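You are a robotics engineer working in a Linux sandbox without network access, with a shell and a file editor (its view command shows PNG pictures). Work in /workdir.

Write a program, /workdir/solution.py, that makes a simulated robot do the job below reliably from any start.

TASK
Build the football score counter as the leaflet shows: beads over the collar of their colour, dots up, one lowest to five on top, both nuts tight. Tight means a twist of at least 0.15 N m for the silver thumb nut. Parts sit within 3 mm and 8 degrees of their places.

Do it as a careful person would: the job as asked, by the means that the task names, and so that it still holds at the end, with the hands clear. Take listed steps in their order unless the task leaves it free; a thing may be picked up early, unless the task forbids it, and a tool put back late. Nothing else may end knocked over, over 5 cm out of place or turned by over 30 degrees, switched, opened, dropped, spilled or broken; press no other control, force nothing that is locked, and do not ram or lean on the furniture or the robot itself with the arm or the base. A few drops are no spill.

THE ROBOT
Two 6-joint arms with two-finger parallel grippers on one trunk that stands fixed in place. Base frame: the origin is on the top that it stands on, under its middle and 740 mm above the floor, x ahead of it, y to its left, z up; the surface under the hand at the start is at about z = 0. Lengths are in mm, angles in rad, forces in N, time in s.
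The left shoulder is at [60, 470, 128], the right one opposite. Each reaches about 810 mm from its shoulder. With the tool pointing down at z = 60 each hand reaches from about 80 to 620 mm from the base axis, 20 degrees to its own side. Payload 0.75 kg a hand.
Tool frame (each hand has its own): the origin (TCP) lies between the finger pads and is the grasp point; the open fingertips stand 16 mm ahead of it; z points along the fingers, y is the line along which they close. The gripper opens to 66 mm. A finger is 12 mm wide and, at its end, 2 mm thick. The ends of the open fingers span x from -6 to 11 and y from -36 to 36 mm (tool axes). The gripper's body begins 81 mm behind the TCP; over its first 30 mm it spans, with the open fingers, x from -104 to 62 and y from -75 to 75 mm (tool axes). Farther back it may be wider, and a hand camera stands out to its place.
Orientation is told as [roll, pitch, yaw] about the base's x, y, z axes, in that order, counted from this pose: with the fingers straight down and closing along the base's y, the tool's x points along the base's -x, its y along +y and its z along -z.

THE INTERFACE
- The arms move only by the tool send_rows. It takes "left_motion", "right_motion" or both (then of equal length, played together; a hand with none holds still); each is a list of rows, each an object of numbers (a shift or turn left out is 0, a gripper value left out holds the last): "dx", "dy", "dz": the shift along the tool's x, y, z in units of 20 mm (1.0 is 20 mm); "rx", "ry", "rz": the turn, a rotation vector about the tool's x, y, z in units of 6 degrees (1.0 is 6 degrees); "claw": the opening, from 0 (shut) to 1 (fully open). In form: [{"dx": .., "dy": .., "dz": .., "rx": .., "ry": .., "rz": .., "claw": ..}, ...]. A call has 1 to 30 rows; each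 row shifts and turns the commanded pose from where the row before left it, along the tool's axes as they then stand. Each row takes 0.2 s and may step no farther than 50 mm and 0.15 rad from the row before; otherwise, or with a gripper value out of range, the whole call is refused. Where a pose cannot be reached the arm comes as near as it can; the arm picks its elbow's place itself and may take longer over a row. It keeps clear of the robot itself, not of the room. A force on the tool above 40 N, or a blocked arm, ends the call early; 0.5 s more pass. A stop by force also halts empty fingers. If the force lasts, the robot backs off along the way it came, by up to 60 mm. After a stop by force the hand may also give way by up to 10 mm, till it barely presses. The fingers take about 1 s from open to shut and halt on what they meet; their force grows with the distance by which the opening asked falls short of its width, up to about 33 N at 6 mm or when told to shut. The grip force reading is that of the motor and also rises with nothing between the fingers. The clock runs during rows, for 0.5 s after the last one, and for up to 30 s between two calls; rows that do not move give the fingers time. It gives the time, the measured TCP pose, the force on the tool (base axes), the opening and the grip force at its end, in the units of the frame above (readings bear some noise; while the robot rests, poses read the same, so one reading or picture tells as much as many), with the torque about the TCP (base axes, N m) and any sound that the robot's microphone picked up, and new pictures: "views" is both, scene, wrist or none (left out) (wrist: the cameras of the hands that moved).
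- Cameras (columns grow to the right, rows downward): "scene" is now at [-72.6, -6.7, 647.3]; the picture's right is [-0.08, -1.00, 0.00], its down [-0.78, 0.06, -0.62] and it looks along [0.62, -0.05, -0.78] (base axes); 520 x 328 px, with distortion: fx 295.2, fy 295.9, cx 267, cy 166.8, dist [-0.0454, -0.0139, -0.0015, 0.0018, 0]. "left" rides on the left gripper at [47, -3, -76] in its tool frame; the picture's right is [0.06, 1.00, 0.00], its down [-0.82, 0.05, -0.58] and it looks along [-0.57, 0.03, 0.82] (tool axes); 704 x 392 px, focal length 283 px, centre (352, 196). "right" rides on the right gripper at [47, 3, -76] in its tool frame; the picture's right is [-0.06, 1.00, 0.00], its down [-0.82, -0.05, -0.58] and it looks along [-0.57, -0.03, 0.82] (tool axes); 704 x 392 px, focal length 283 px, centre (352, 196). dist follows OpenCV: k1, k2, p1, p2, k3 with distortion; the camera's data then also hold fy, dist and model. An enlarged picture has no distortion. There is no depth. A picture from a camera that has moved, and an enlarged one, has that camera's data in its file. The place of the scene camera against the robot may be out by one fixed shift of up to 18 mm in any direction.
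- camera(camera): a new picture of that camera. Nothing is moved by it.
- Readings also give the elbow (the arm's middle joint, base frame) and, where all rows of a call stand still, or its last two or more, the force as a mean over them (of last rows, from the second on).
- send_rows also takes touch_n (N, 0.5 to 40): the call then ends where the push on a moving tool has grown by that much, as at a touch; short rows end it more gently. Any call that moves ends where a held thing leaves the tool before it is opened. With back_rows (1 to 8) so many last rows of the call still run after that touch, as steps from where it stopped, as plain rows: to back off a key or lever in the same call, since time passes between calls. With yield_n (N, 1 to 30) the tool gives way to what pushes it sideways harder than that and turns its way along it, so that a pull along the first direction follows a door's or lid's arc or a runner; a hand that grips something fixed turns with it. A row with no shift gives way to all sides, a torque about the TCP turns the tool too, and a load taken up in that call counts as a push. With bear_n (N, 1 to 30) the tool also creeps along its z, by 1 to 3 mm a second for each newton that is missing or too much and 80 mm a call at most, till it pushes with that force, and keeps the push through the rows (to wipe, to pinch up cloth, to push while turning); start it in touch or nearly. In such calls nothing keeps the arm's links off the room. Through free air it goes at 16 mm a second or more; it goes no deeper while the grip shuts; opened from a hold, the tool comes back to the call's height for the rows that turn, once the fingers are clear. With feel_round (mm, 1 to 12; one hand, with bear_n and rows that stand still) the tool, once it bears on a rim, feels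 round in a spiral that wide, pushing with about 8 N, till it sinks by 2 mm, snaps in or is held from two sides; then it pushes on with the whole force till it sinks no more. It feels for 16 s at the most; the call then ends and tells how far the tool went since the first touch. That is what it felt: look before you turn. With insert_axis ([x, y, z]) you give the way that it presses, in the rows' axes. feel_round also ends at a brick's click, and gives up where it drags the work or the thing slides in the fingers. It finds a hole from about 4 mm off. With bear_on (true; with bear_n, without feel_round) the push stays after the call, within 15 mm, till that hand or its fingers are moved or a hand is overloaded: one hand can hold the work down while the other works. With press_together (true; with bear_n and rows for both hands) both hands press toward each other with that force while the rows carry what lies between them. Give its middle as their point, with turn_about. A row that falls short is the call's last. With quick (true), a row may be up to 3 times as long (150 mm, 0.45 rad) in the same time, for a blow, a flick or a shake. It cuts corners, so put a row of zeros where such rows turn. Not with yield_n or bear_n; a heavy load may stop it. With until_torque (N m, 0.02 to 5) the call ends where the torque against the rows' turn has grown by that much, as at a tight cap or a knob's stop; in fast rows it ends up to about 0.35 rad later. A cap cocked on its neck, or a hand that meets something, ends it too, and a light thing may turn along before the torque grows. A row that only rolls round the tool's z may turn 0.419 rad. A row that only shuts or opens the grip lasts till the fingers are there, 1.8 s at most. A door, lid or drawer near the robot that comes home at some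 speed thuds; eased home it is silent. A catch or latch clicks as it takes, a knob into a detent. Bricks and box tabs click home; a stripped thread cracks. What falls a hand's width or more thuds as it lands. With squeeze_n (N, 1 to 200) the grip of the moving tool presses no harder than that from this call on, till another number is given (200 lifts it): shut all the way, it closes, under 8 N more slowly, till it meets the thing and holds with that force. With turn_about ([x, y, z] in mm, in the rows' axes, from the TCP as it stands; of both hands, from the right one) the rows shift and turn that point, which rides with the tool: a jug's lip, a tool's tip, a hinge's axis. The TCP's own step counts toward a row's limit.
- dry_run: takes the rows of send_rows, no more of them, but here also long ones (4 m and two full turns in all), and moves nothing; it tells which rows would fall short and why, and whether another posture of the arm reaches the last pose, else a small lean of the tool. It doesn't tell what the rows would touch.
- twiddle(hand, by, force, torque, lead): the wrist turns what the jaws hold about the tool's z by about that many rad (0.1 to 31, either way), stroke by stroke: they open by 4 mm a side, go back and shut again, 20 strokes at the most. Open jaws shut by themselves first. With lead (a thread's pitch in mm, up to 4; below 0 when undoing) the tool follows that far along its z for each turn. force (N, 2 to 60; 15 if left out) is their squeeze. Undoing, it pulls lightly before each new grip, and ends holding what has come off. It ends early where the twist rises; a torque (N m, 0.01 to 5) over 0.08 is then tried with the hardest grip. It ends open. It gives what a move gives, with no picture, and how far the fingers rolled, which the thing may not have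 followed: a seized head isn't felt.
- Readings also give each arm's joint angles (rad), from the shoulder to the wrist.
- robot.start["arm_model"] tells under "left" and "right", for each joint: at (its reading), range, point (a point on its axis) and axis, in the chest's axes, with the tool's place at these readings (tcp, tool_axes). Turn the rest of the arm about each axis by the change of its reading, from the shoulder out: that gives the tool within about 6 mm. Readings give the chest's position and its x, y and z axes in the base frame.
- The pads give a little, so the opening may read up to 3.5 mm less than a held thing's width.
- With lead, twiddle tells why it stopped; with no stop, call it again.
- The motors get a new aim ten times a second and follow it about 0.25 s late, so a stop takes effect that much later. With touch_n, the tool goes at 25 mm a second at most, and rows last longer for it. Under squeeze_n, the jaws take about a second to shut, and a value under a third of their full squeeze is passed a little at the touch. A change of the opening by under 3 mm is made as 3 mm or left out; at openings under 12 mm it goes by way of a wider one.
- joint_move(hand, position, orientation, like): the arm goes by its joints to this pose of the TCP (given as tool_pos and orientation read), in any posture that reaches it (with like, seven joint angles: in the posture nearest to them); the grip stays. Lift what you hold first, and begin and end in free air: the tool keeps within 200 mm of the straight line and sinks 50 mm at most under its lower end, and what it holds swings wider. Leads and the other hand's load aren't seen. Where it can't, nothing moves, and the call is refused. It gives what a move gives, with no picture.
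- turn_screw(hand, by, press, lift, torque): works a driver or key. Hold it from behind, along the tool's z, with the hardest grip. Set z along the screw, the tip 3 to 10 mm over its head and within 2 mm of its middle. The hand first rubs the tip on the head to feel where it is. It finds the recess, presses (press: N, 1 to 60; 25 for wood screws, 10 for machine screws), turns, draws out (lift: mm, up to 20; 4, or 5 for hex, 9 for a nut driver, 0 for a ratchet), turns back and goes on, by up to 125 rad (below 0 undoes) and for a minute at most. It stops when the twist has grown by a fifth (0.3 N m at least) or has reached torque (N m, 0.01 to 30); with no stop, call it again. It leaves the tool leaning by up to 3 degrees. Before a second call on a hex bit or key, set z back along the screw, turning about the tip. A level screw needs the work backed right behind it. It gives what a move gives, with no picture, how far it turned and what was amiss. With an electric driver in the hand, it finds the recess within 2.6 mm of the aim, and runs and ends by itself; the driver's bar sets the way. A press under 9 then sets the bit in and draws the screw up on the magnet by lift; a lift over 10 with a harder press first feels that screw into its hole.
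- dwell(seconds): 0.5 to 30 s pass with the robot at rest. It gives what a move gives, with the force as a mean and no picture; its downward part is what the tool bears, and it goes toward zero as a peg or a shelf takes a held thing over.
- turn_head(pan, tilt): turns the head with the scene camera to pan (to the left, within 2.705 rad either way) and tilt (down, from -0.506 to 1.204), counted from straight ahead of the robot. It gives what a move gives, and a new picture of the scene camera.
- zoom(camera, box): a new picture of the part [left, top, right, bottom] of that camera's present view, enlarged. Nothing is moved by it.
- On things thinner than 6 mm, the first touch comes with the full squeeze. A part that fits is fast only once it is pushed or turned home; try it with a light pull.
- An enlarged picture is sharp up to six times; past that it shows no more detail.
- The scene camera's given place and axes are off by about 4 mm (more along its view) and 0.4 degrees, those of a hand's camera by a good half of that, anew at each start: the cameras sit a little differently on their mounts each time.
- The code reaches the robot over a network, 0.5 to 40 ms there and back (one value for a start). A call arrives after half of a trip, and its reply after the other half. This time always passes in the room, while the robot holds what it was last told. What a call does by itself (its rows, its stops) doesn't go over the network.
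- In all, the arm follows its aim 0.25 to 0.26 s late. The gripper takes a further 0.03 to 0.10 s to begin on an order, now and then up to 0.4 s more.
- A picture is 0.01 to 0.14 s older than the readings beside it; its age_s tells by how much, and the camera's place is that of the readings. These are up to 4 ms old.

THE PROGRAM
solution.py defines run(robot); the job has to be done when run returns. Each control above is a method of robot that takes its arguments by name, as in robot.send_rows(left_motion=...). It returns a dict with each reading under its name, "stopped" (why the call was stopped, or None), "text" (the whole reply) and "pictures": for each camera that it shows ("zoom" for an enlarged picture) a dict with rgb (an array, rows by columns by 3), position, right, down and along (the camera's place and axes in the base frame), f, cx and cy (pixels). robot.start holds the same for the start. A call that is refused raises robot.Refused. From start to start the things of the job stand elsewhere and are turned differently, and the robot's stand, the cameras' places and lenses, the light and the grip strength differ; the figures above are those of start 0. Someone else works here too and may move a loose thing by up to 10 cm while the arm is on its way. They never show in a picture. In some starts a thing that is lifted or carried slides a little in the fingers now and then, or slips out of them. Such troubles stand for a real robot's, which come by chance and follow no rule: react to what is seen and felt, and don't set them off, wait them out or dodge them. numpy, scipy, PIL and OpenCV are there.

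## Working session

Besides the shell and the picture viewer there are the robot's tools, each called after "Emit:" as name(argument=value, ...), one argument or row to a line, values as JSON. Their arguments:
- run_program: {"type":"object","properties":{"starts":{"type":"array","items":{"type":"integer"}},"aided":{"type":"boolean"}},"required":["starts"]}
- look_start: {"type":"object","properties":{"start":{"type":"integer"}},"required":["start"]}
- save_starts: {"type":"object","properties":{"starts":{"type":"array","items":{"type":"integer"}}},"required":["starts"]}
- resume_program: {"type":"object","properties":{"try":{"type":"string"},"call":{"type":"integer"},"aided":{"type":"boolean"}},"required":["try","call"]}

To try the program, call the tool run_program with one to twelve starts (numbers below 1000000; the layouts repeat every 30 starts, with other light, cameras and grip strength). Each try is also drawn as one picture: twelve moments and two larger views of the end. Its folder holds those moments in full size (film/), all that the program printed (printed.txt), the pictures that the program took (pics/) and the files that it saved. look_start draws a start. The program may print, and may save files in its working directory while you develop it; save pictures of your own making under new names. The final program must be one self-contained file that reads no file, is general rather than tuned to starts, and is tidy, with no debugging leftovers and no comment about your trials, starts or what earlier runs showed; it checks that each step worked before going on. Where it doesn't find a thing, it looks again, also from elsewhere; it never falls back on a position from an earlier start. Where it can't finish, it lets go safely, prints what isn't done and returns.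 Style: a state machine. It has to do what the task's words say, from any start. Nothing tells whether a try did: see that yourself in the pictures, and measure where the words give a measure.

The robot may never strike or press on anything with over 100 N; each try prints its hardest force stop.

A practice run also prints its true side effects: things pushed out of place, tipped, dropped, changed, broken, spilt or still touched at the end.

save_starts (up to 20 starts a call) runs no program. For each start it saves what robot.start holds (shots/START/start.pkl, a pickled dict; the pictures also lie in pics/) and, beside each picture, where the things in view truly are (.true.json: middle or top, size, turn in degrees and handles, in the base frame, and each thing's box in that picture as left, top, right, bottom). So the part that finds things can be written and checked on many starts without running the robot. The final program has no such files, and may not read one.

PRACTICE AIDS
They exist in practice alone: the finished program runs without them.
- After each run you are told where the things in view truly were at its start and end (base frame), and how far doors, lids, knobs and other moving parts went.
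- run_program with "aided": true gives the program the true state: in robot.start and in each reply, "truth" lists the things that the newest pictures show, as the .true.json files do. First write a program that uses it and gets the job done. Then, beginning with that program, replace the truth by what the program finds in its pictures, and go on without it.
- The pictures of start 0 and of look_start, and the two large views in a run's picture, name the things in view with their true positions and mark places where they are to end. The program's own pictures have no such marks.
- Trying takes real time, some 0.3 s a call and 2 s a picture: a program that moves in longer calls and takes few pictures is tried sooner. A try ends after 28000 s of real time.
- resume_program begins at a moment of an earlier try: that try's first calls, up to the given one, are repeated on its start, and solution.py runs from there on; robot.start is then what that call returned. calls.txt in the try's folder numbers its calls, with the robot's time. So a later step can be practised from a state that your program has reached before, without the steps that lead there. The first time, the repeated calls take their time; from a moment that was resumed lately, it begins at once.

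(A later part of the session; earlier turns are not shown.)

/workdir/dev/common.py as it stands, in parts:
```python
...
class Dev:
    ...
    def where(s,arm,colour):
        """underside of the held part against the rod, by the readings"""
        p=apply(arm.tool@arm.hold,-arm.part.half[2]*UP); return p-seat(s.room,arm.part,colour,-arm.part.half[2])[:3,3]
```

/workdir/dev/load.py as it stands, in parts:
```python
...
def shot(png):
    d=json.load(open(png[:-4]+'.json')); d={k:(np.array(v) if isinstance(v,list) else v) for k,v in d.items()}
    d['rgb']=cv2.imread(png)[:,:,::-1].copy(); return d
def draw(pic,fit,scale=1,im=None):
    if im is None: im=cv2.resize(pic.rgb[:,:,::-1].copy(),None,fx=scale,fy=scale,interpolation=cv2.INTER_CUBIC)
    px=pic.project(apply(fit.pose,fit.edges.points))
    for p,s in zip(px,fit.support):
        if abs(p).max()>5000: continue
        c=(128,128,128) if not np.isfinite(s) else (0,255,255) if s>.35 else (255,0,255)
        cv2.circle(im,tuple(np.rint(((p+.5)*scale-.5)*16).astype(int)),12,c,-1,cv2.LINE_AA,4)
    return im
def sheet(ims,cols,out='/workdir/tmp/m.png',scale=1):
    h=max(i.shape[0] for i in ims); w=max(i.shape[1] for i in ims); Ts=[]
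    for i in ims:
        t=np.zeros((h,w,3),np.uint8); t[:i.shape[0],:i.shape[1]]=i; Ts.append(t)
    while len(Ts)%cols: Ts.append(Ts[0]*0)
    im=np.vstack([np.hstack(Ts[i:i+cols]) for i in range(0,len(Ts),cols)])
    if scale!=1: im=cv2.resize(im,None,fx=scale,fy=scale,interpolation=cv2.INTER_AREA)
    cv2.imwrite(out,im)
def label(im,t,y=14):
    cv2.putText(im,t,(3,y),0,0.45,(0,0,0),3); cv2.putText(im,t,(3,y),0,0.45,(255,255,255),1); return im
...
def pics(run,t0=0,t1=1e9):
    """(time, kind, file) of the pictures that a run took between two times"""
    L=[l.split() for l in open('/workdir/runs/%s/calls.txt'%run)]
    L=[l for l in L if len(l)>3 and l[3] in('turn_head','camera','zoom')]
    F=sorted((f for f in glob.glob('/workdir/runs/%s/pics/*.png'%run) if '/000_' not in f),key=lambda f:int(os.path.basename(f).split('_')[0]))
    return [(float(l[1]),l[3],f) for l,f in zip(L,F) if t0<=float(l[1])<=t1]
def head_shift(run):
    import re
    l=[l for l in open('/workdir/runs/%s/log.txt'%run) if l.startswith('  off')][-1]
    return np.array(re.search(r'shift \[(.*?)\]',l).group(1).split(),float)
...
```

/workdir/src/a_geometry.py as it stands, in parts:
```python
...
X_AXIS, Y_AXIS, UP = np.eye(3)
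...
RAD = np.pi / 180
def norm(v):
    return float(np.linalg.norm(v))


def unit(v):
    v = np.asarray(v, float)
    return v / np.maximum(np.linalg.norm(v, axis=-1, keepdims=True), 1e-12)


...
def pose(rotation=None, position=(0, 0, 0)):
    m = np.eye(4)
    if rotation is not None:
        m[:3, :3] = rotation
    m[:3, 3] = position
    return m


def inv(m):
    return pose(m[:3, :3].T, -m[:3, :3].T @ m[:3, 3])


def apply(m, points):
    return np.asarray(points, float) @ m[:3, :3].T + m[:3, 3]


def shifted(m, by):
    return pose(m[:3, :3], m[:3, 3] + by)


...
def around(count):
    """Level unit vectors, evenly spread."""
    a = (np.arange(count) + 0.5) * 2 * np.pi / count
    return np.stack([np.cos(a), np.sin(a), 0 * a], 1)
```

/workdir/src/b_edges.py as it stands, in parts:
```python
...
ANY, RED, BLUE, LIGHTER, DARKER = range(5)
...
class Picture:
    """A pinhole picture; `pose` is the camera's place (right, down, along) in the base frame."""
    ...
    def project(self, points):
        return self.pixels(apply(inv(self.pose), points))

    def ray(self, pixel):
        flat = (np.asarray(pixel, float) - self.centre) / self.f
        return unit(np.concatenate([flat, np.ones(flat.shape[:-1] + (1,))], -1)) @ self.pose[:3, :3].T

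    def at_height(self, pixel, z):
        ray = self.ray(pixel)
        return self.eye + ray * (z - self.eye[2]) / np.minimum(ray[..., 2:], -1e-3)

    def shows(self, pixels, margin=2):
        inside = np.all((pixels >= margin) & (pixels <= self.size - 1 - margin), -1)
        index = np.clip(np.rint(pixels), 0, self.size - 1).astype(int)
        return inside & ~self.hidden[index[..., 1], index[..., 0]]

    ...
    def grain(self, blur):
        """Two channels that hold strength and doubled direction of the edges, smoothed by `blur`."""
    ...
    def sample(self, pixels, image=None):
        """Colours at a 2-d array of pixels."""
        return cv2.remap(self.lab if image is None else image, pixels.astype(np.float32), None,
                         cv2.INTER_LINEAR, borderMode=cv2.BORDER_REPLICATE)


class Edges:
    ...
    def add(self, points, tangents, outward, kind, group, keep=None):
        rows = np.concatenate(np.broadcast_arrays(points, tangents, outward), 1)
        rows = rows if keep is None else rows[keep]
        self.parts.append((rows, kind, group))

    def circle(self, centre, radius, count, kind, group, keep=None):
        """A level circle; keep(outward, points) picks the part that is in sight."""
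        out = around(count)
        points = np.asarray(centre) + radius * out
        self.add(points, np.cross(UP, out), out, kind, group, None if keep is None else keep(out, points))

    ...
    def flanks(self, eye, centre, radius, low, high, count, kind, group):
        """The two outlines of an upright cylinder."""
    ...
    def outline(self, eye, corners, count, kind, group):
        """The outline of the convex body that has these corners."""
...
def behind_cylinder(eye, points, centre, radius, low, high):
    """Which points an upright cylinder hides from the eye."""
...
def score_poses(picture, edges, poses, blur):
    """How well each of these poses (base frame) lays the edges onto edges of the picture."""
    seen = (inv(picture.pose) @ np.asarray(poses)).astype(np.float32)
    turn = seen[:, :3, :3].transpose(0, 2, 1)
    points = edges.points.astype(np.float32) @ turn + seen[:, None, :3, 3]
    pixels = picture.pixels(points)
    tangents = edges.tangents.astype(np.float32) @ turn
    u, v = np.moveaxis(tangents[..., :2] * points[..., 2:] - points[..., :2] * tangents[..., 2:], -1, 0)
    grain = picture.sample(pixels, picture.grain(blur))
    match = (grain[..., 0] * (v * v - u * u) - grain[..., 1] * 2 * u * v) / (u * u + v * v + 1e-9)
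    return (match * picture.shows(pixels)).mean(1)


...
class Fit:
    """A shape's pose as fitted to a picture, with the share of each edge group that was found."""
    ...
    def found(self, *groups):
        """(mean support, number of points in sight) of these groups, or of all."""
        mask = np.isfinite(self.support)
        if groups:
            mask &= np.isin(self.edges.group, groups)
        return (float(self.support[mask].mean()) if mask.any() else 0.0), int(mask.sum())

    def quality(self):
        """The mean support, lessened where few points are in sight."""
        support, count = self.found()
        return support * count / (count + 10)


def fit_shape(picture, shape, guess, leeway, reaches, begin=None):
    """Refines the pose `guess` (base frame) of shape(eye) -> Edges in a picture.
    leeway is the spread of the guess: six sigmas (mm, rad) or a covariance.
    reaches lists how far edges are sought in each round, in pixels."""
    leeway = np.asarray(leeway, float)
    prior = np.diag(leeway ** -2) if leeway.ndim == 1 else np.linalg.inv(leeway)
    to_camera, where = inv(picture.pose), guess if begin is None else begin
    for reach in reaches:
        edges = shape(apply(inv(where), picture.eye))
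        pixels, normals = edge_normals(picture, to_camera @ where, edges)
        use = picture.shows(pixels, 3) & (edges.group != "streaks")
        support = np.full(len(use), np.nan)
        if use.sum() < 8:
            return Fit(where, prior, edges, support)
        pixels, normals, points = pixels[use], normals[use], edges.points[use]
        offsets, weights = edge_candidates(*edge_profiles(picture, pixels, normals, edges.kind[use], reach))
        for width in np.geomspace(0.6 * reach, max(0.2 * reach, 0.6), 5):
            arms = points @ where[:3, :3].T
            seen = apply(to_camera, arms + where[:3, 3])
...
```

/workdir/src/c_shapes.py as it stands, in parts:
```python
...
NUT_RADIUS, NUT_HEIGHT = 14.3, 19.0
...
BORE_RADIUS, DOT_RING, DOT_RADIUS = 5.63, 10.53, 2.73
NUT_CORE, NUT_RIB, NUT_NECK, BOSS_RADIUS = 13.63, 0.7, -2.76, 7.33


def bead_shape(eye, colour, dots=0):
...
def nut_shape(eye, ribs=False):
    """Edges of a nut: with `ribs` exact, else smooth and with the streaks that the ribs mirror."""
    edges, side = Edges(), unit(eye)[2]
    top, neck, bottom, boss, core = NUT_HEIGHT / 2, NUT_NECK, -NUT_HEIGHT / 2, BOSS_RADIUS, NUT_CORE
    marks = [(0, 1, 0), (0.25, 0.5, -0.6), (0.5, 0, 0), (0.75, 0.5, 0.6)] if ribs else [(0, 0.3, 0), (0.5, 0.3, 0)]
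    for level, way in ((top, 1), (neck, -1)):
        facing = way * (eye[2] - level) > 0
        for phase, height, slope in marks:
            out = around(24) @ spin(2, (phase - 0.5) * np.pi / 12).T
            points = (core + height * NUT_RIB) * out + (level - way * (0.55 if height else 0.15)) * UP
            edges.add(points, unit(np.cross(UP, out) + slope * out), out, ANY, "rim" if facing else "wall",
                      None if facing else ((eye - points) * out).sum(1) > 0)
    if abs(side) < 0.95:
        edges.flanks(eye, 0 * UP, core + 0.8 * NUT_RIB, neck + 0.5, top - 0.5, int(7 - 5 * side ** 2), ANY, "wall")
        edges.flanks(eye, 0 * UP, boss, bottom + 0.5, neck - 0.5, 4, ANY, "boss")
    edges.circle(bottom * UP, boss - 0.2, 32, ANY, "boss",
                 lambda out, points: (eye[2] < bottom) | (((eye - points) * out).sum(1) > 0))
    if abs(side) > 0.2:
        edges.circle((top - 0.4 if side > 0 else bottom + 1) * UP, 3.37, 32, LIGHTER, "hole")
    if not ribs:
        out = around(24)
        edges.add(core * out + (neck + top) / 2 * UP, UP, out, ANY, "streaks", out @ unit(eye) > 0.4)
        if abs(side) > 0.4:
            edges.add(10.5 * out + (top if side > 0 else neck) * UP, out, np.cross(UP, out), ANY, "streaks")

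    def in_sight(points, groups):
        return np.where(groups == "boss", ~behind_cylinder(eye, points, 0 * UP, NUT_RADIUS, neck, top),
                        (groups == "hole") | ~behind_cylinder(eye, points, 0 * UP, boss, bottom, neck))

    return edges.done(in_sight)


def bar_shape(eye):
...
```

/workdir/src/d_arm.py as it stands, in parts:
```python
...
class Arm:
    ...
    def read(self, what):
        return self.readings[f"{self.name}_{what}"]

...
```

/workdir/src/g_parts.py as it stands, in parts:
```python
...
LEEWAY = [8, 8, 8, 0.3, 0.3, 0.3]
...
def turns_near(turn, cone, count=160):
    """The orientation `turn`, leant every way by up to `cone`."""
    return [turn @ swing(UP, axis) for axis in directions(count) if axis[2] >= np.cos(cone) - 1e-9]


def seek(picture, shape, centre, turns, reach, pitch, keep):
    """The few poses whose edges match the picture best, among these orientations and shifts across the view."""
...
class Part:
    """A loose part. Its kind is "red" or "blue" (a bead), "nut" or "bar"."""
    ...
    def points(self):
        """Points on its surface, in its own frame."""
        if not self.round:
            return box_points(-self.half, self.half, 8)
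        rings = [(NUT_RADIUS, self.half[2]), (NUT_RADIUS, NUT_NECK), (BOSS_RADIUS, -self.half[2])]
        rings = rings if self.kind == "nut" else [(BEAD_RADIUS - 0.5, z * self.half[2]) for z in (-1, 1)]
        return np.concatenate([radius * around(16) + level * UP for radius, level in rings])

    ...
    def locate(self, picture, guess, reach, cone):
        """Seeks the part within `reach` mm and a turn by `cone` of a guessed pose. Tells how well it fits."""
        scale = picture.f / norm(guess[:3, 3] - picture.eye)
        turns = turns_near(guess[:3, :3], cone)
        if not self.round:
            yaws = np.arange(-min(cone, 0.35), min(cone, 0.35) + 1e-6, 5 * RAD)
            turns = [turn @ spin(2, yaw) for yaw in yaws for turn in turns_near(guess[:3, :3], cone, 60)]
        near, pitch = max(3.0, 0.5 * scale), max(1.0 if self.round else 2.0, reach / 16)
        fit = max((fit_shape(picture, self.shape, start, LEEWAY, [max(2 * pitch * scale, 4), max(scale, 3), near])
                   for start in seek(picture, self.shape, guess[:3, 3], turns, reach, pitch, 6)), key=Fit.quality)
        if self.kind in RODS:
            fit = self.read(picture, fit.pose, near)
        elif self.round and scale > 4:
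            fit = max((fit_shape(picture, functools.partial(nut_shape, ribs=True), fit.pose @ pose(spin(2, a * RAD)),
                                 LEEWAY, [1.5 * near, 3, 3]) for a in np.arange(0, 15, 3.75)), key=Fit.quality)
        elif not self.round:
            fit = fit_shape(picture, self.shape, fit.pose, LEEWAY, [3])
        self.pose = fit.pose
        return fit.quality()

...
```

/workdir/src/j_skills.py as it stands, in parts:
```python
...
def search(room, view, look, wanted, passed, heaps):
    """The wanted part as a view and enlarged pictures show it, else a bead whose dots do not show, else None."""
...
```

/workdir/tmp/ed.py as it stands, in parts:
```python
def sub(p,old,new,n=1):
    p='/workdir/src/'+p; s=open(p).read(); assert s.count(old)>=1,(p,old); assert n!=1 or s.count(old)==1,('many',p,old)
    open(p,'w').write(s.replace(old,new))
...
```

```bash
cd /workdir && cat > tmp/t7.py <<'EOF'
exec(open('/workdir/dev/load.py').read())
import time,re
def log(*a): pass
def test(run,f,at,head=True,cone=np.pi,turn=None,reach=16):
    pic=Picture(shot(f))
    if head: pic.pose=shifted(pic.pose,head_shift(run))
    g=pose(turn,at); part=Part('nut',g)
    q=part.locate(pic,g,reach,cone); sc=pic.f/norm(part.centre-pic.eye)
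    fit=fit_shape(pic,functools.partial(nut_shape,ribs=sc>4),part.pose,LEEWAY,[3])
    eye=apply(inv(part.pose),pic.eye)
    print(os.path.basename(f),'q %.2f'%q,'scale %.1f'%sc,part.centre,'tilt %.0f'%(part.tilt/RAD),'side %.2f'%unit(eye)[2],{k:(round(fit.found(k)[0],2),fit.found(k)[1]) for k in('rim','wall','boss','hole')})
    im=draw(pic,fit,2); c=(pic.project(part.centre)*2).astype(int); r=int(22*sc*2)
    return cv2.resize(im[max(c[1]-r,0):c[1]+r,max(c[0]-r,0):c[0]+r],(300,300))
if __name__=='__main__':
    run='029_start113'; ims=[]
    for t0,t1,at in((780,829,(113,36,12)),(829,835,(113,36,12)),(877,880,(113,36,12)),(926,930,(273,-135,20))):
        for p in pics(run,t0,t1):
            if p[1]!='zoom': continue
            s=shot(p[2]); pic=Picture(s)
            if pic.eye[2]>600 and pic.f>1200 and norm(pic.project(np.array(at,float))-pic.size/2)<80: ims.append(test(run,p[2],at))
    for f in('762','764','780'):
        pic=Picture(shot(f'/workdir/runs/{run}/pics/{f}_zoom.png'))
        d={'762':100,'764':85,'780':100}[f]; at=pic.eye+pic.ray(pic.size/2)*d
        for d in (75,90,105,120):
            pass
        z=pic.eye[2]; at=pic.at_height(pic.size/2,22)
        ims.append(test(run,f'/workdir/runs/{run}/pics/{f}_zoom.png',at,False))
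    sheet(ims,4)
EOF
python tmp/t7.py
```

```text
650_zoom.png q 0.44 scale 2.7 [113.5   34.23   8.52] tilt 95 side 0.02 {'rim': (0.5, 48), 'wall': (0.5, 36), 'boss': (0.42, 24), 'hole': (0.0, 0)}
684_zoom.png q 0.43 scale 2.7 [118.09  41.29   5.74] tilt 113 side -0.11 {'rim': (0.41, 39), 'wall': (0.38, 35), 'boss': (0.58, 40), 'hole': (0.0, 0)}
725_zoom.png q 0.57 scale 2.8 [113.87  38.5   18.89] tilt 90 side 0.16 {'rim': (0.45, 48), 'wall': (0.78, 36), 'boss': (0.76, 22), 'hole': (0.0, 0)}
760_zoom.png q 0.67 scale 2.5 [ 270.53 -133.34   25.93] tilt 91 side 0.50 {'rim': (0.5, 48), 'wall': (0.75, 33), 'boss': (0.93, 15), 'hole': (0.94, 32)}
762_zoom.png q 0.37 scale 4.5 [ 272.78 -141.94   17.92] tilt 93 side -0.02 {'rim': (0.0, 0), 'wall': (0.41, 104), 'boss': (0.3, 23), 'hole': (0.0, 0)}
764_zoom.png q 0.22 scale 6.4 [ 266.02 -141.81   14.98] tilt 103 side -0.20 {'rim': (0.17, 77), 'wall': (0.22, 57), 'boss': (0.4, 40), 'hole': (0.0, 0)}
780_zoom.png q 0.36 scale 4.5 [ 273.04 -142.18   18.13] tilt 94 side -0.02 {'rim': (0.43, 96), 'wall': (0.34, 57), 'boss': (0.19, 23), 'hole': (0.0, 0)}
```

View /workdir/tmp/m.png

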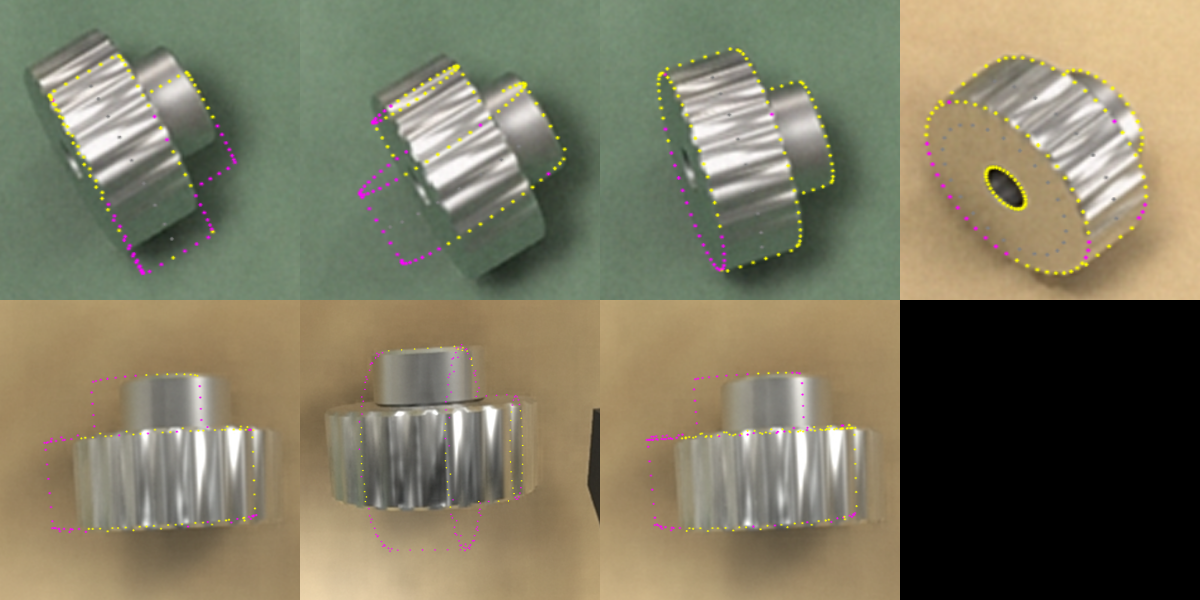

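```bash
cd /workdir && sed -n 1,94p src/b_edges.py; cat tmp/ed.py; cat dev/data.py | head -40
```

```text
# ---------------------------------------------------------------- pictures and edge fitting

# The change of Lab colour that an edge shows from inside to outside; zeros stand for any change.
ANY, RED, BLUE, LIGHTER, DARKER = range(5)
EDGE_COLOUR = np.array([[0, 0, 0], [0, -1.6, 0], [0, -0.4, 1.5], [1, 0, 0], [-1, 0, 0]], np.float32)
CHROMA_WEIGHT = np.array([1, 1.7, 1.7], np.float32)


def shot_pose(shot):
    axes = np.stack([shot["right"], shot["down"], shot["along"]], 1)
    return pose(Rotation.from_matrix(axes).as_matrix(), shot["position"])


class Picture:
    """A pinhole picture; `pose` is the camera's place (right, down, along) in the base frame."""

    def __init__(self, shot):
        rgb = np.ascontiguousarray(shot["rgb"])
        self.f, self.centre = float(shot["f"]), np.array([shot["cx"], shot["cy"]], float) - 0.5
        if shot.get("dist") is not None:
            lens = np.array([[self.f, 0, self.centre[0]], [0, shot["fy"], self.centre[1]], [0, 0, 1]])
            plain = lens.copy()
            plain[1, 1] = self.f
            rgb = cv2.undistort(rgb, lens, np.asarray(shot["dist"], float), None, plain)
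        self.rgb = rgb
        self.lab = cv2.cvtColor(rgb.astype(np.float32) / 255, cv2.COLOR_RGB2Lab)
        self.size = np.array(rgb.shape[1::-1])
        self.pose = shot_pose(shot)
        self.hidden = np.zeros(rgb.shape[:2], bool)
        self._grain = {}

    def pixels(self, points):
        """Pixels of points given in the camera's frame."""
        return self.f * points[..., :2] / np.maximum(points[..., 2:], 1.0) + self.centre

    @property
    def eye(self):
        return self.pose[:3, 3]

    def project(self, points):
        return self.pixels(apply(inv(self.pose), points))

    def ray(self, pixel):
        flat = (np.asarray(pixel, float) - self.centre) / self.f
        return unit(np.concatenate([flat, np.ones(flat.shape[:-1] + (1,))], -1)) @ self.pose[:3, :3].T

    def at_height(self, pixel, z):
        ray = self.ray(pixel)
        return self.eye + ray * (z - self.eye[2]) / np.minimum(ray[..., 2:], -1e-3)

    def shows(self, pixels, margin=2):
        inside = np.all((pixels >= margin) & (pixels <= self.size - 1 - margin), -1)
        index = np.clip(np.rint(pixels), 0, self.size - 1).astype(int)
        return inside & ~self.hidden[index[..., 1], index[..., 0]]

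    def hull(self, points, grow=0.0):
        """The mask of the hull of these points (base frame), grown by so many mm."""
        mask = np.zeros(self.hidden.shape, np.uint8)
        seen = apply(inv(self.pose), points)
        seen = seen[seen[:, 2] > 5]
        if len(seen) > 2:
            corners = cv2.convexHull(np.rint(np.clip(self.pixels(seen), -2e4, 2e4)).astype(np.int32))
            cv2.fillConvexPoly(mask, corners, 1)
            cv2.polylines(mask, [corners], True, 1, int(np.clip(2 * grow * self.f / seen[:, 2].max(), 1, 200)))
        return mask > 0

    def behind(self, blocks, grow=0.0):
        """The mask of what these blocks cover."""
        return functools.reduce(np.logical_or, [self.hull(block.corners(), grow) for block in blocks], self.hidden & False)

    def grain(self, blur):
        """Two channels that hold strength and doubled direction of the edges, smoothed by `blur`."""
        if "sharp" not in self._grain:
            smooth = cv2.GaussianBlur(self.lab * CHROMA_WEIGHT, (0, 0), 1.0)
            dx, dy = (cv2.Sobel(smooth, cv2.CV_32F, k, 1 - k, scale=0.125) for k in (1, 0))
            xx, yy, xy = (dx * dx).sum(2), (dy * dy).sum(2), (dx * dy).sum(2)
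            self._grain["sharp"] = np.dstack([xx - yy, 2 * xy]) / (xx + yy + 2.0 ** 2)[..., None]
        if blur not in self._grain:
            free = self._grain["sharp"] * ~self.hidden[..., None]
            self._grain[blur] = cv2.GaussianBlur(free, (0, 0), blur) * np.float32(np.hypot(1, blur / 1.6))
        return self._grain[blur]

    def sample(self, pixels, image=None):
        """Colours at a 2-d array of pixels."""
        return cv2.remap(self.lab if image is None else image, pixels.astype(np.float32), None,
                         cv2.INTER_LINEAR, borderMode=cv2.BORDER_REPLICATE)


class Edges:
    """Points on the edges of a shape, with tangents, outward directions, kinds and group names."""

    def __init__(self):
        self.parts = []
def sub(p,old,new,n=1):
    p='/workdir/src/'+p; s=open(p).read(); assert s.count(old)>=1,(p,old); assert n!=1 or s.count(old)==1,('many',p,old)
    open(p,'w').write(s.replace(old,new))
def between(p,a,b,new):
    p='/workdir/src/'+p; s=open(p).read(); i=s.index(a); j=s.index(b,i+1) if b else len(s)
    open(p,'w').write(s[:i]+new+s[j:])
exec(open('/workdir/dev/load.py').read())
RUNS=sorted(glob.glob('/workdir/runs/02[01]_start*'))
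def run_data(r):
    D=pickle.load(open(r+'/log.pkl','rb')); F=[f for f in sorted(glob.glob(r+'/pics/*.png')) if '/000_' not in f]
    D['scene']=F[0]; D['tiles']=F[1:7]; D['leaf']=F[7]; assert len(F)-8==len(D['log']),(len(F),len(D['log']))
    for e,f in zip(D['log'],F[8:]): e['file']=f
    return D
def close(e):
    p=Picture(shot(e['file'])); p.pose=e['pose']; p.tool=e['tool']
    for side in(-1,1): p.hidden|=p.hull(apply(p.tool,finger_points(66,80,2.)*[1,side,1]),.7)
    return p
```

```bash
cd /workdir && cat > tmp/nutset.py <<'EOF'
exec(open('/workdir/dev/load.py').read())
import re
S=[]
for r in sorted(glob.glob('/workdir/runs/02[89]_*')):
    run=os.path.basename(r); L=open(r+'/log.txt').read().split('\n'); P=pics(run); hs=head_shift(run)
    for i,l in enumerate(L):
        if l.startswith('  plan a thumb nut'):
            at=np.array(re.search(r'\[(.*?)\]',l).group(1).split(),float); tilt=float(re.search(r'tilt (\S+)',l).group(1)); t=int(L[i+1].split()[0])
            j=i+2; closes=[]
            while L[j].startswith('  close'): closes.append(float(re.search(r'tilt (\S+)',L[j]).group(1))); j+=1
            if not closes: continue
            for p in reversed([p for p in P if t-8<=p[0]<=t+0.6 and p[1]=='zoom']):
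                d=json.load(open(p[2][:-4]+'.json'))
                if d['position'][2]>600 and d['f']>1200:
                    pic=Picture(shot(p[2])); pic.pose=shifted(pic.pose,hs)
                    if norm(pic.project(at)-pic.size/2)<70: S.append(dict(run=run,f=p[2],head=True,at=pic.at_height(pic.size/2,14),tilt=tilt)); break
            H=[p for p in P if t+1<p[0]<t+45 and p[1]=='zoom' and json.load(open(p[2][:-4]+'.json'))['position'][2]<400][:len(closes)]
            for p,span in zip(H,(81,57)):
                pic=Picture(shot(p[2])); S.append(dict(run=run,f=p[2],head=False,at=pic.eye+pic.ray(pic.size/2)*pic.f*span/pic.size[1],tilt=tilt))
print(len(S),np.histogram([s['tilt'] for s in S],[0,10,35,65,120,180])[0])
keep=[s for s in S if s['tilt']>10]+[s for s in S if s['tilt']<=10][::6]
for f,at in(('650',(113,36,12)),('684',(113,36,12))): keep.append(dict(run='029_start113',f=f'/workdir/runs/029_start113/pics/{f}_zoom.png',head=True,at=np.array(at,float),tilt=90))
pickle.dump(keep,open('/workdir/tmp/nutset.pkl','wb')); print(len(keep))
EOF
python tmp/nutset.py
cat > tmp/t8.py <<'EOF'
exec(open('/workdir/dev/load.py').read())
import time
S=pickle.load(open('/workdir/tmp/nutset.pkl','rb')); ims=[]; out=[]; t0=time.time()
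for k,s in enumerate(S):
    pic=Picture(shot(s['f']))
    if s['head']: pic.pose=shifted(pic.pose,head_shift(s['run']))
    else:
        o=np.array([0,0,0.])
    g=pose(None,s['at']); part=Part('nut',g); q=part.locate(pic,g,16 if s['head'] else 12,np.pi); sc=pic.f/norm(part.centre-pic.eye)
    bad=abs(part.tilt/RAD-s['tilt'])>12
    out.append((q,bad))
    if bad or q<0.52:
        fit=fit_shape(pic,functools.partial(nut_shape,ribs=sc>4),part.pose,LEEWAY,[3])
        im=draw(pic,fit,1); c=np.clip(pic.project(part.centre).astype(int),10,pic.size-10); r=int(24*sc)
        ims.append(label(cv2.resize(im[max(c[1]-r,0):c[1]+r,max(c[0]-r,0):c[0]+r],(200,200)),'%d q%.2f t%d/%d'%(k,q,part.tilt/RAD,s['tilt'])))
o=np.array(out); print(len(o),'bad',int(o[:,1].sum()),'q pct',np.percentile(o[:,0],[0,5,25,50,75]),'time',(time.time()-t0)/len(o))
sheet(ims[:28],7)
EOF
python tmp/t8.py
```

```text
163 [134   0  11  13   5]
54
54 bad 1 q pct [0.21 0.35 0.6  0.67 0.72] time 0.9108075654065168
```

View /workdir/tmp/m.png

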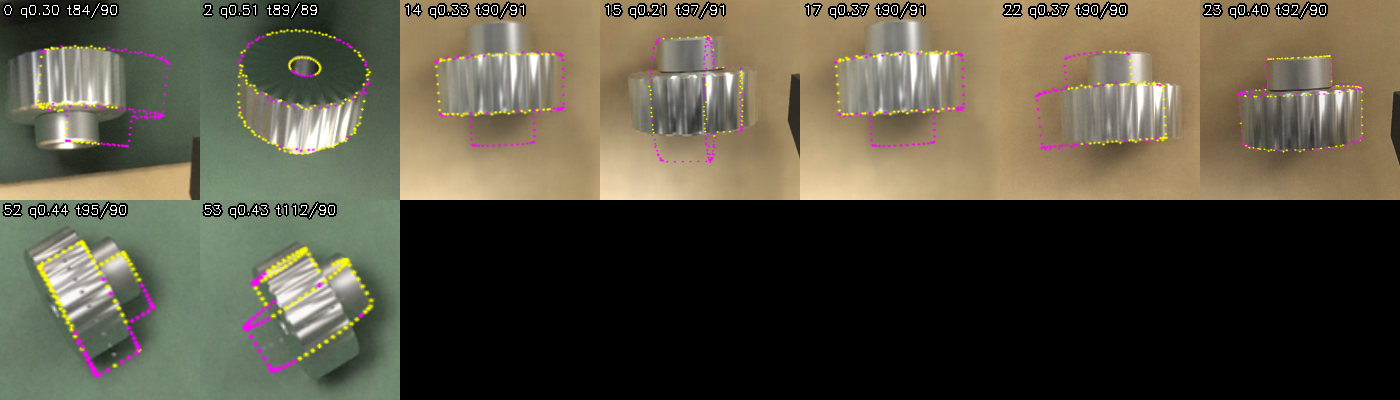

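```bash
cd /workdir && cp -r src tmp/src_029 && cat > tmp/e1.py <<'EOF'
exec(open('/workdir/tmp/ed.py').read())
sub('c_shapes.py','''        if abs(side) > 0.4:
            edges.add(10.5 * out + (top if side > 0 else neck) * UP, out, np.cross(UP, out), ANY, "streaks")

    def in_sight(points, groups):
        return np.where(groups == "boss", ~behind_cylinder(eye, points, 0 * UP, NUT_RADIUS, neck, top),
                        (groups == "hole") | ~behind_cylinder(eye, points, 0 * UP, boss, bottom, neck))
''','''        if abs(side) > 0.4:
            edges.add(10.5 * out + (top if side > 0 else neck) * UP, out, np.cross(UP, out), ANY, "streaks")
        edges.outline(eye, NUT_HALO, 30, ANY, "calm")

    def in_sight(points, groups):
        covered = np.where(groups == "boss", behind_cylinder(eye, points, 0 * UP, NUT_RADIUS, neck, top),
                           behind_cylinder(eye, points, 0 * UP, boss, bottom, neck))
        end_on = np.abs(unit(np.cross(UP, points)) @ unit(eye)) > 0.88
        return np.isin(groups, ("hole", "calm")) | ~(covered | (end_on & np.isin(points[:, 2], rims)))
''')
sub('c_shapes.py','''NUT_CORE, NUT_RIB, NUT_NECK, BOSS_RADIUS = 13.63, 0.7, -2.76, 7.33
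''','''NUT_CORE, NUT_RIB, NUT_NECK, BOSS_RADIUS = 13.63, 0.7, -2.76, 7.33
NUT_HALO = np.concatenate([radius * around(24) + level * UP for radius, level in ((17, 12), (17, -5), (9.5, -12))])
''')
sub('c_shapes.py','''        end_on = np.abs(unit(np.cross(UP, points)) @ unit(eye)) > 0.88
        return np.isin(groups, ("hole", "calm")) | ~(covered | (end_on & np.isin(points[:, 2], rims)))
''','''        return np.isin(groups, ("hole", "calm")) | ~covered
''')
sub('c_shapes.py','''            edges.add(points, unit(np.cross(UP, out) + slope * out), out, ANY, "rim" if facing else "wall",
                      None if facing else ((eye - points) * out).sum(1) > 0)
''','''            edges.add(points, unit(np.cross(UP, out) + slope * out), out, ANY, "rim" if facing else "wall",
                      broadside(out, points, facing and abs(side) > 0.25))
''')
sub('c_shapes.py','''    for level, way in ((top, 1), (neck, -1)):
''','''
    def broadside(out, points, all_round):
        near = ((eye - points) * out).sum(1) > 0
        return (near | all_round) & (np.abs(np.cross(UP, out) @ unit(eye)) < 0.93)

    for level, way in ((top, 1), (neck, -1)):
''')
sub('c_shapes.py','''    edges.circle(bottom * UP, boss - 0.2, 32, ANY, "boss",
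                 lambda out, points: (eye[2] < bottom) | (((eye - points) * out).sum(1) > 0))
''','''    edges.circle(bottom * UP, boss - 0.2, 32, ANY, "boss", functools.partial(broadside, all_round=side < -0.25))
''')
sub('c_shapes.py','''neck + 0.5, top - 0.5, int(7 - 5 * side ** 2), ANY, "wall")
        edges.flanks(eye, 0 * UP, boss, bottom + 0.5, neck - 0.5, 4, ANY, "boss")''','''neck + 0.5, top - 0.5, int(7 - 5 * side ** 2), ANY, "wall")
        edges.flanks(eye, 0 * UP, boss, bottom + 0.5, neck - 0.5, 4, ANY, "boss")''')
sub('b_edges.py','''    return (match * picture.shows(pixels)).mean(1)
''','''    match = np.where(edges.group == "calm", -np.hypot(grain[..., 0], grain[..., 1]), match)
    return (match * picture.shows(pixels)).sum(1) / max((edges.group != "calm").sum(), 1)
''')
sub('b_edges.py','''(edges.group != "streaks")''','''~np.isin(edges.group, ("streaks", "calm"))''')
EOF
python tmp/e1.py && python tmp/t8.py
```

```text
54 bad 2 q pct [0.37 0.39 0.6  0.67 0.72] time 1.1937194135453966
```

View /workdir/tmp/m.png

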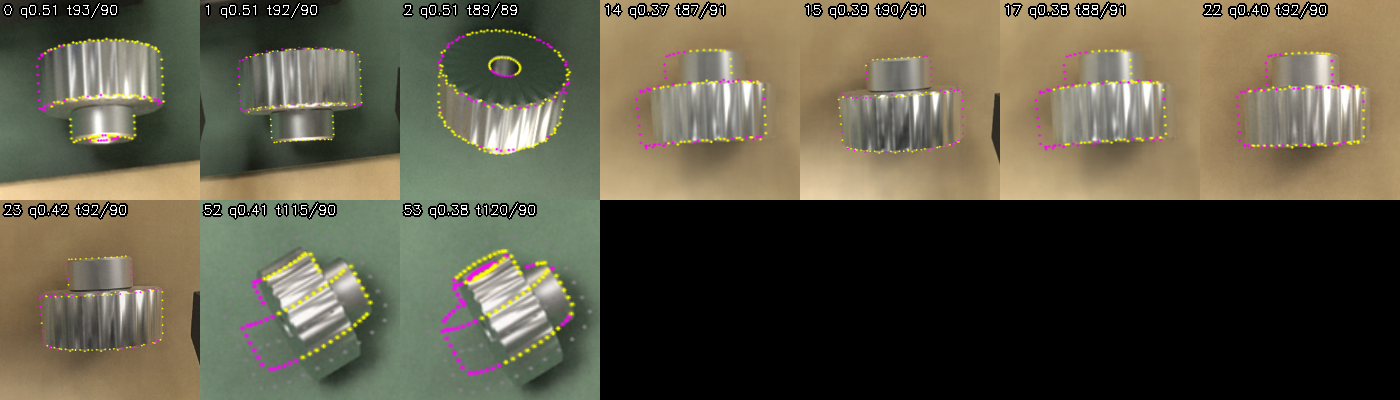

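```bash
cd /workdir && cat > tmp/t9.py <<'EOF'
exec(open('/workdir/dev/load.py').read())
S=pickle.load(open('/workdir/tmp/nutset.pkl','rb')); ims=[]
for k in (52,53,14):
    s=S[k]; pic=Picture(shot(s['f']))
    if s['head']: pic.pose=shifted(pic.pose,head_shift(s['run']))
    g=pose(None,s['at']); sc=pic.f/norm(s['at']-pic.eye); near=max(3,.5*sc)
    for st in seek(pic,nut_shape,s['at'],turns_near(np.eye(3),np.pi),16,1.0,7):
        s0=score_poses(pic,nut_shape(apply(inv(st),pic.eye)),[st],2)[0]
        fit=fit_shape(pic,nut_shape,st,LEEWAY,[max(2*sc,4),max(sc,3),near]); s1=score_poses(pic,fit.edges,[fit.pose],1)[0]
        im=draw(pic,fit,1); c=pic.project(s['at']).astype(int); r=int(26*sc)
        ims.append(label(cv2.resize(im[max(c[1]-r,0):c[1]+r,max(c[0]-r,0):c[0]+r],(200,200)),'s%.2f q%.2f s%.2f'%(s0,fit.quality(),s1)))
sheet(ims,7)
EOF
python tmp/t9.py
```

```text
(no output)
```

View /workdir/tmp/m.png

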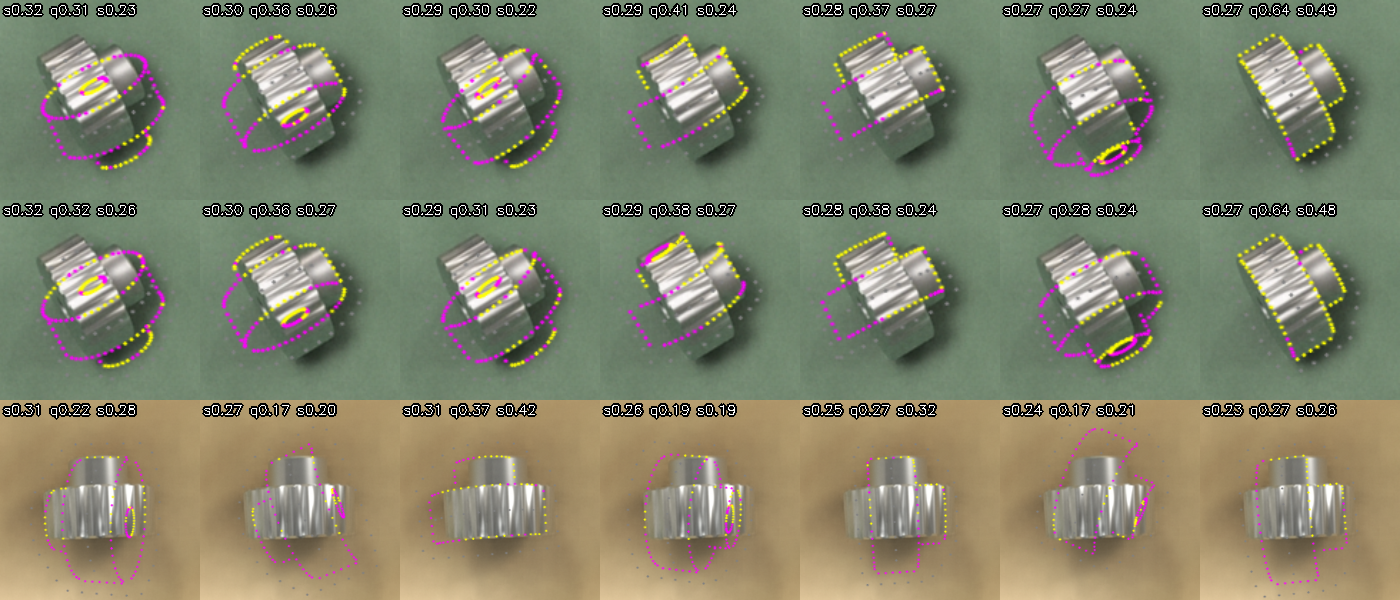

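```bash
cd /workdir && cat > tmp/e2.py <<'EOF'
exec(open('/workdir/tmp/ed.py').read())
sub('g_parts.py','''for start in seek(picture, self.shape, guess[:3, 3], turns, reach, pitch, 6)), key=Fit.quality)''',
'''for start in seek(picture, self.shape, guess[:3, 3], turns, reach, pitch, keep)), key=Fit.quality)''')
sub('g_parts.py','''        fit = max((fit_shape(picture, self.shape, start''','''        keep = 20 if cone > 2 else 6
        fit = max((fit_shape(picture, self.shape, start''')
sub('c_shapes.py','''        edges.add(core * out + (neck + top) / 2 * UP, UP, out, ANY, "streaks", out @ unit(eye) > 0.4)
''','''        for level in (neck + 3.5, top - 3.5):
            edges.add(core * out + level * UP, UP, out, ANY, "streaks", out @ unit(eye) > 0.45)
''')
EOF
python tmp/e2.py && python tmp/t8.py; grep -h "  close" runs/02[89]*/log.txt | awk '$NF<0.45 {print $2,$3,$4,$NF}' | sort | uniq -c | awk '{printf "%s %s %s x%s; ", $3,$4,$5,$1}'
```

```text
54 bad 0 q pct [0.37 0.41 0.61 0.67 0.72] time 1.3233793444103665
thumb nut 0.08 x1; thumb nut 0.37 x2; thumb nut 0.42 x1; thumb nut 0.43 x1; thumb nut 0.44 x2; blue bead 0.01 x2; blue bead 0.22 x1; blue bead 0.43 x1; 
```

```bash
cd /workdir && cat > tmp/t10.py <<'EOF'
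exec(open('/workdir/dev/load.py').read())
def calm(pic,part):
    px=pic.project(apply(part.pose,(lambda e:e.points[e.group=='calm'])(nut_shape(apply(inv(part.pose),pic.eye)))))
    return float(np.linalg.norm(pic.sample(px[None],pic.grain(1)),axis=-1).mean())
S=pickle.load(open('/workdir/tmp/nutset.pkl','rb')); T=[]
for s in S:
    if not s['head']: continue
    pic=Picture(shot(s['f'])); pic.pose=shifted(pic.pose,head_shift(s['run']))
    g=pose(None,s['at']); part=Part('nut',g); q=part.locate(pic,g,16,np.pi); T.append((round(q,2),round(calm(pic,part),2)))
print('true',sorted(T))
F=[]; ims=[]
for p in pics('029_start113',790,878)+pics('029_start113',878,890)+pics('029_start113',984,1030):
    if p[1]!='zoom': continue
    pic=Picture(shot(p[2]))
    if pic.eye[2]>600 and pic.f<1200: continue
    at=pic.at_height(pic.size/2,14)
    if norm(at[:2]-[113,36])<30 or norm(at[:2]-[273,-135])<30 or abs(pic.f*60/pic.size[1]/norm(at-pic.eye)-1)>0.35: continue
    g=pose(None,at); part=Part('nut',g); q=part.locate(pic,g,16,np.pi); F.append((round(q,2),round(calm(pic,part),2)))
    if len(F)>45: break
print('false',sorted(F)[::-1][:25])
EOF
python tmp/t10.py
```

```text
true [(0.62, 0.19), (0.64, 0.24), (0.64, 0.24), (0.64, 0.26), (0.65, 0.22), (0.65, 0.3), (0.67, 0.19), (0.71, 0.32), (0.76, 0.31), (0.78, 0.31)]
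false [(0.39, 0.09), (0.39, 0.08), (0.38, 0.1), (0.38, 0.07), (0.37, 0.08), (0.36, 0.04), (0.31, 0.04), (0.26, 0.02), (0.26, 0.02), (0.25, 0.02), (0.23, 0.06), (0.23, 0.04), (0.22, 0.06), (0.15, 0.05), (0.0, 0.02), (0.0, 0.02)]
```

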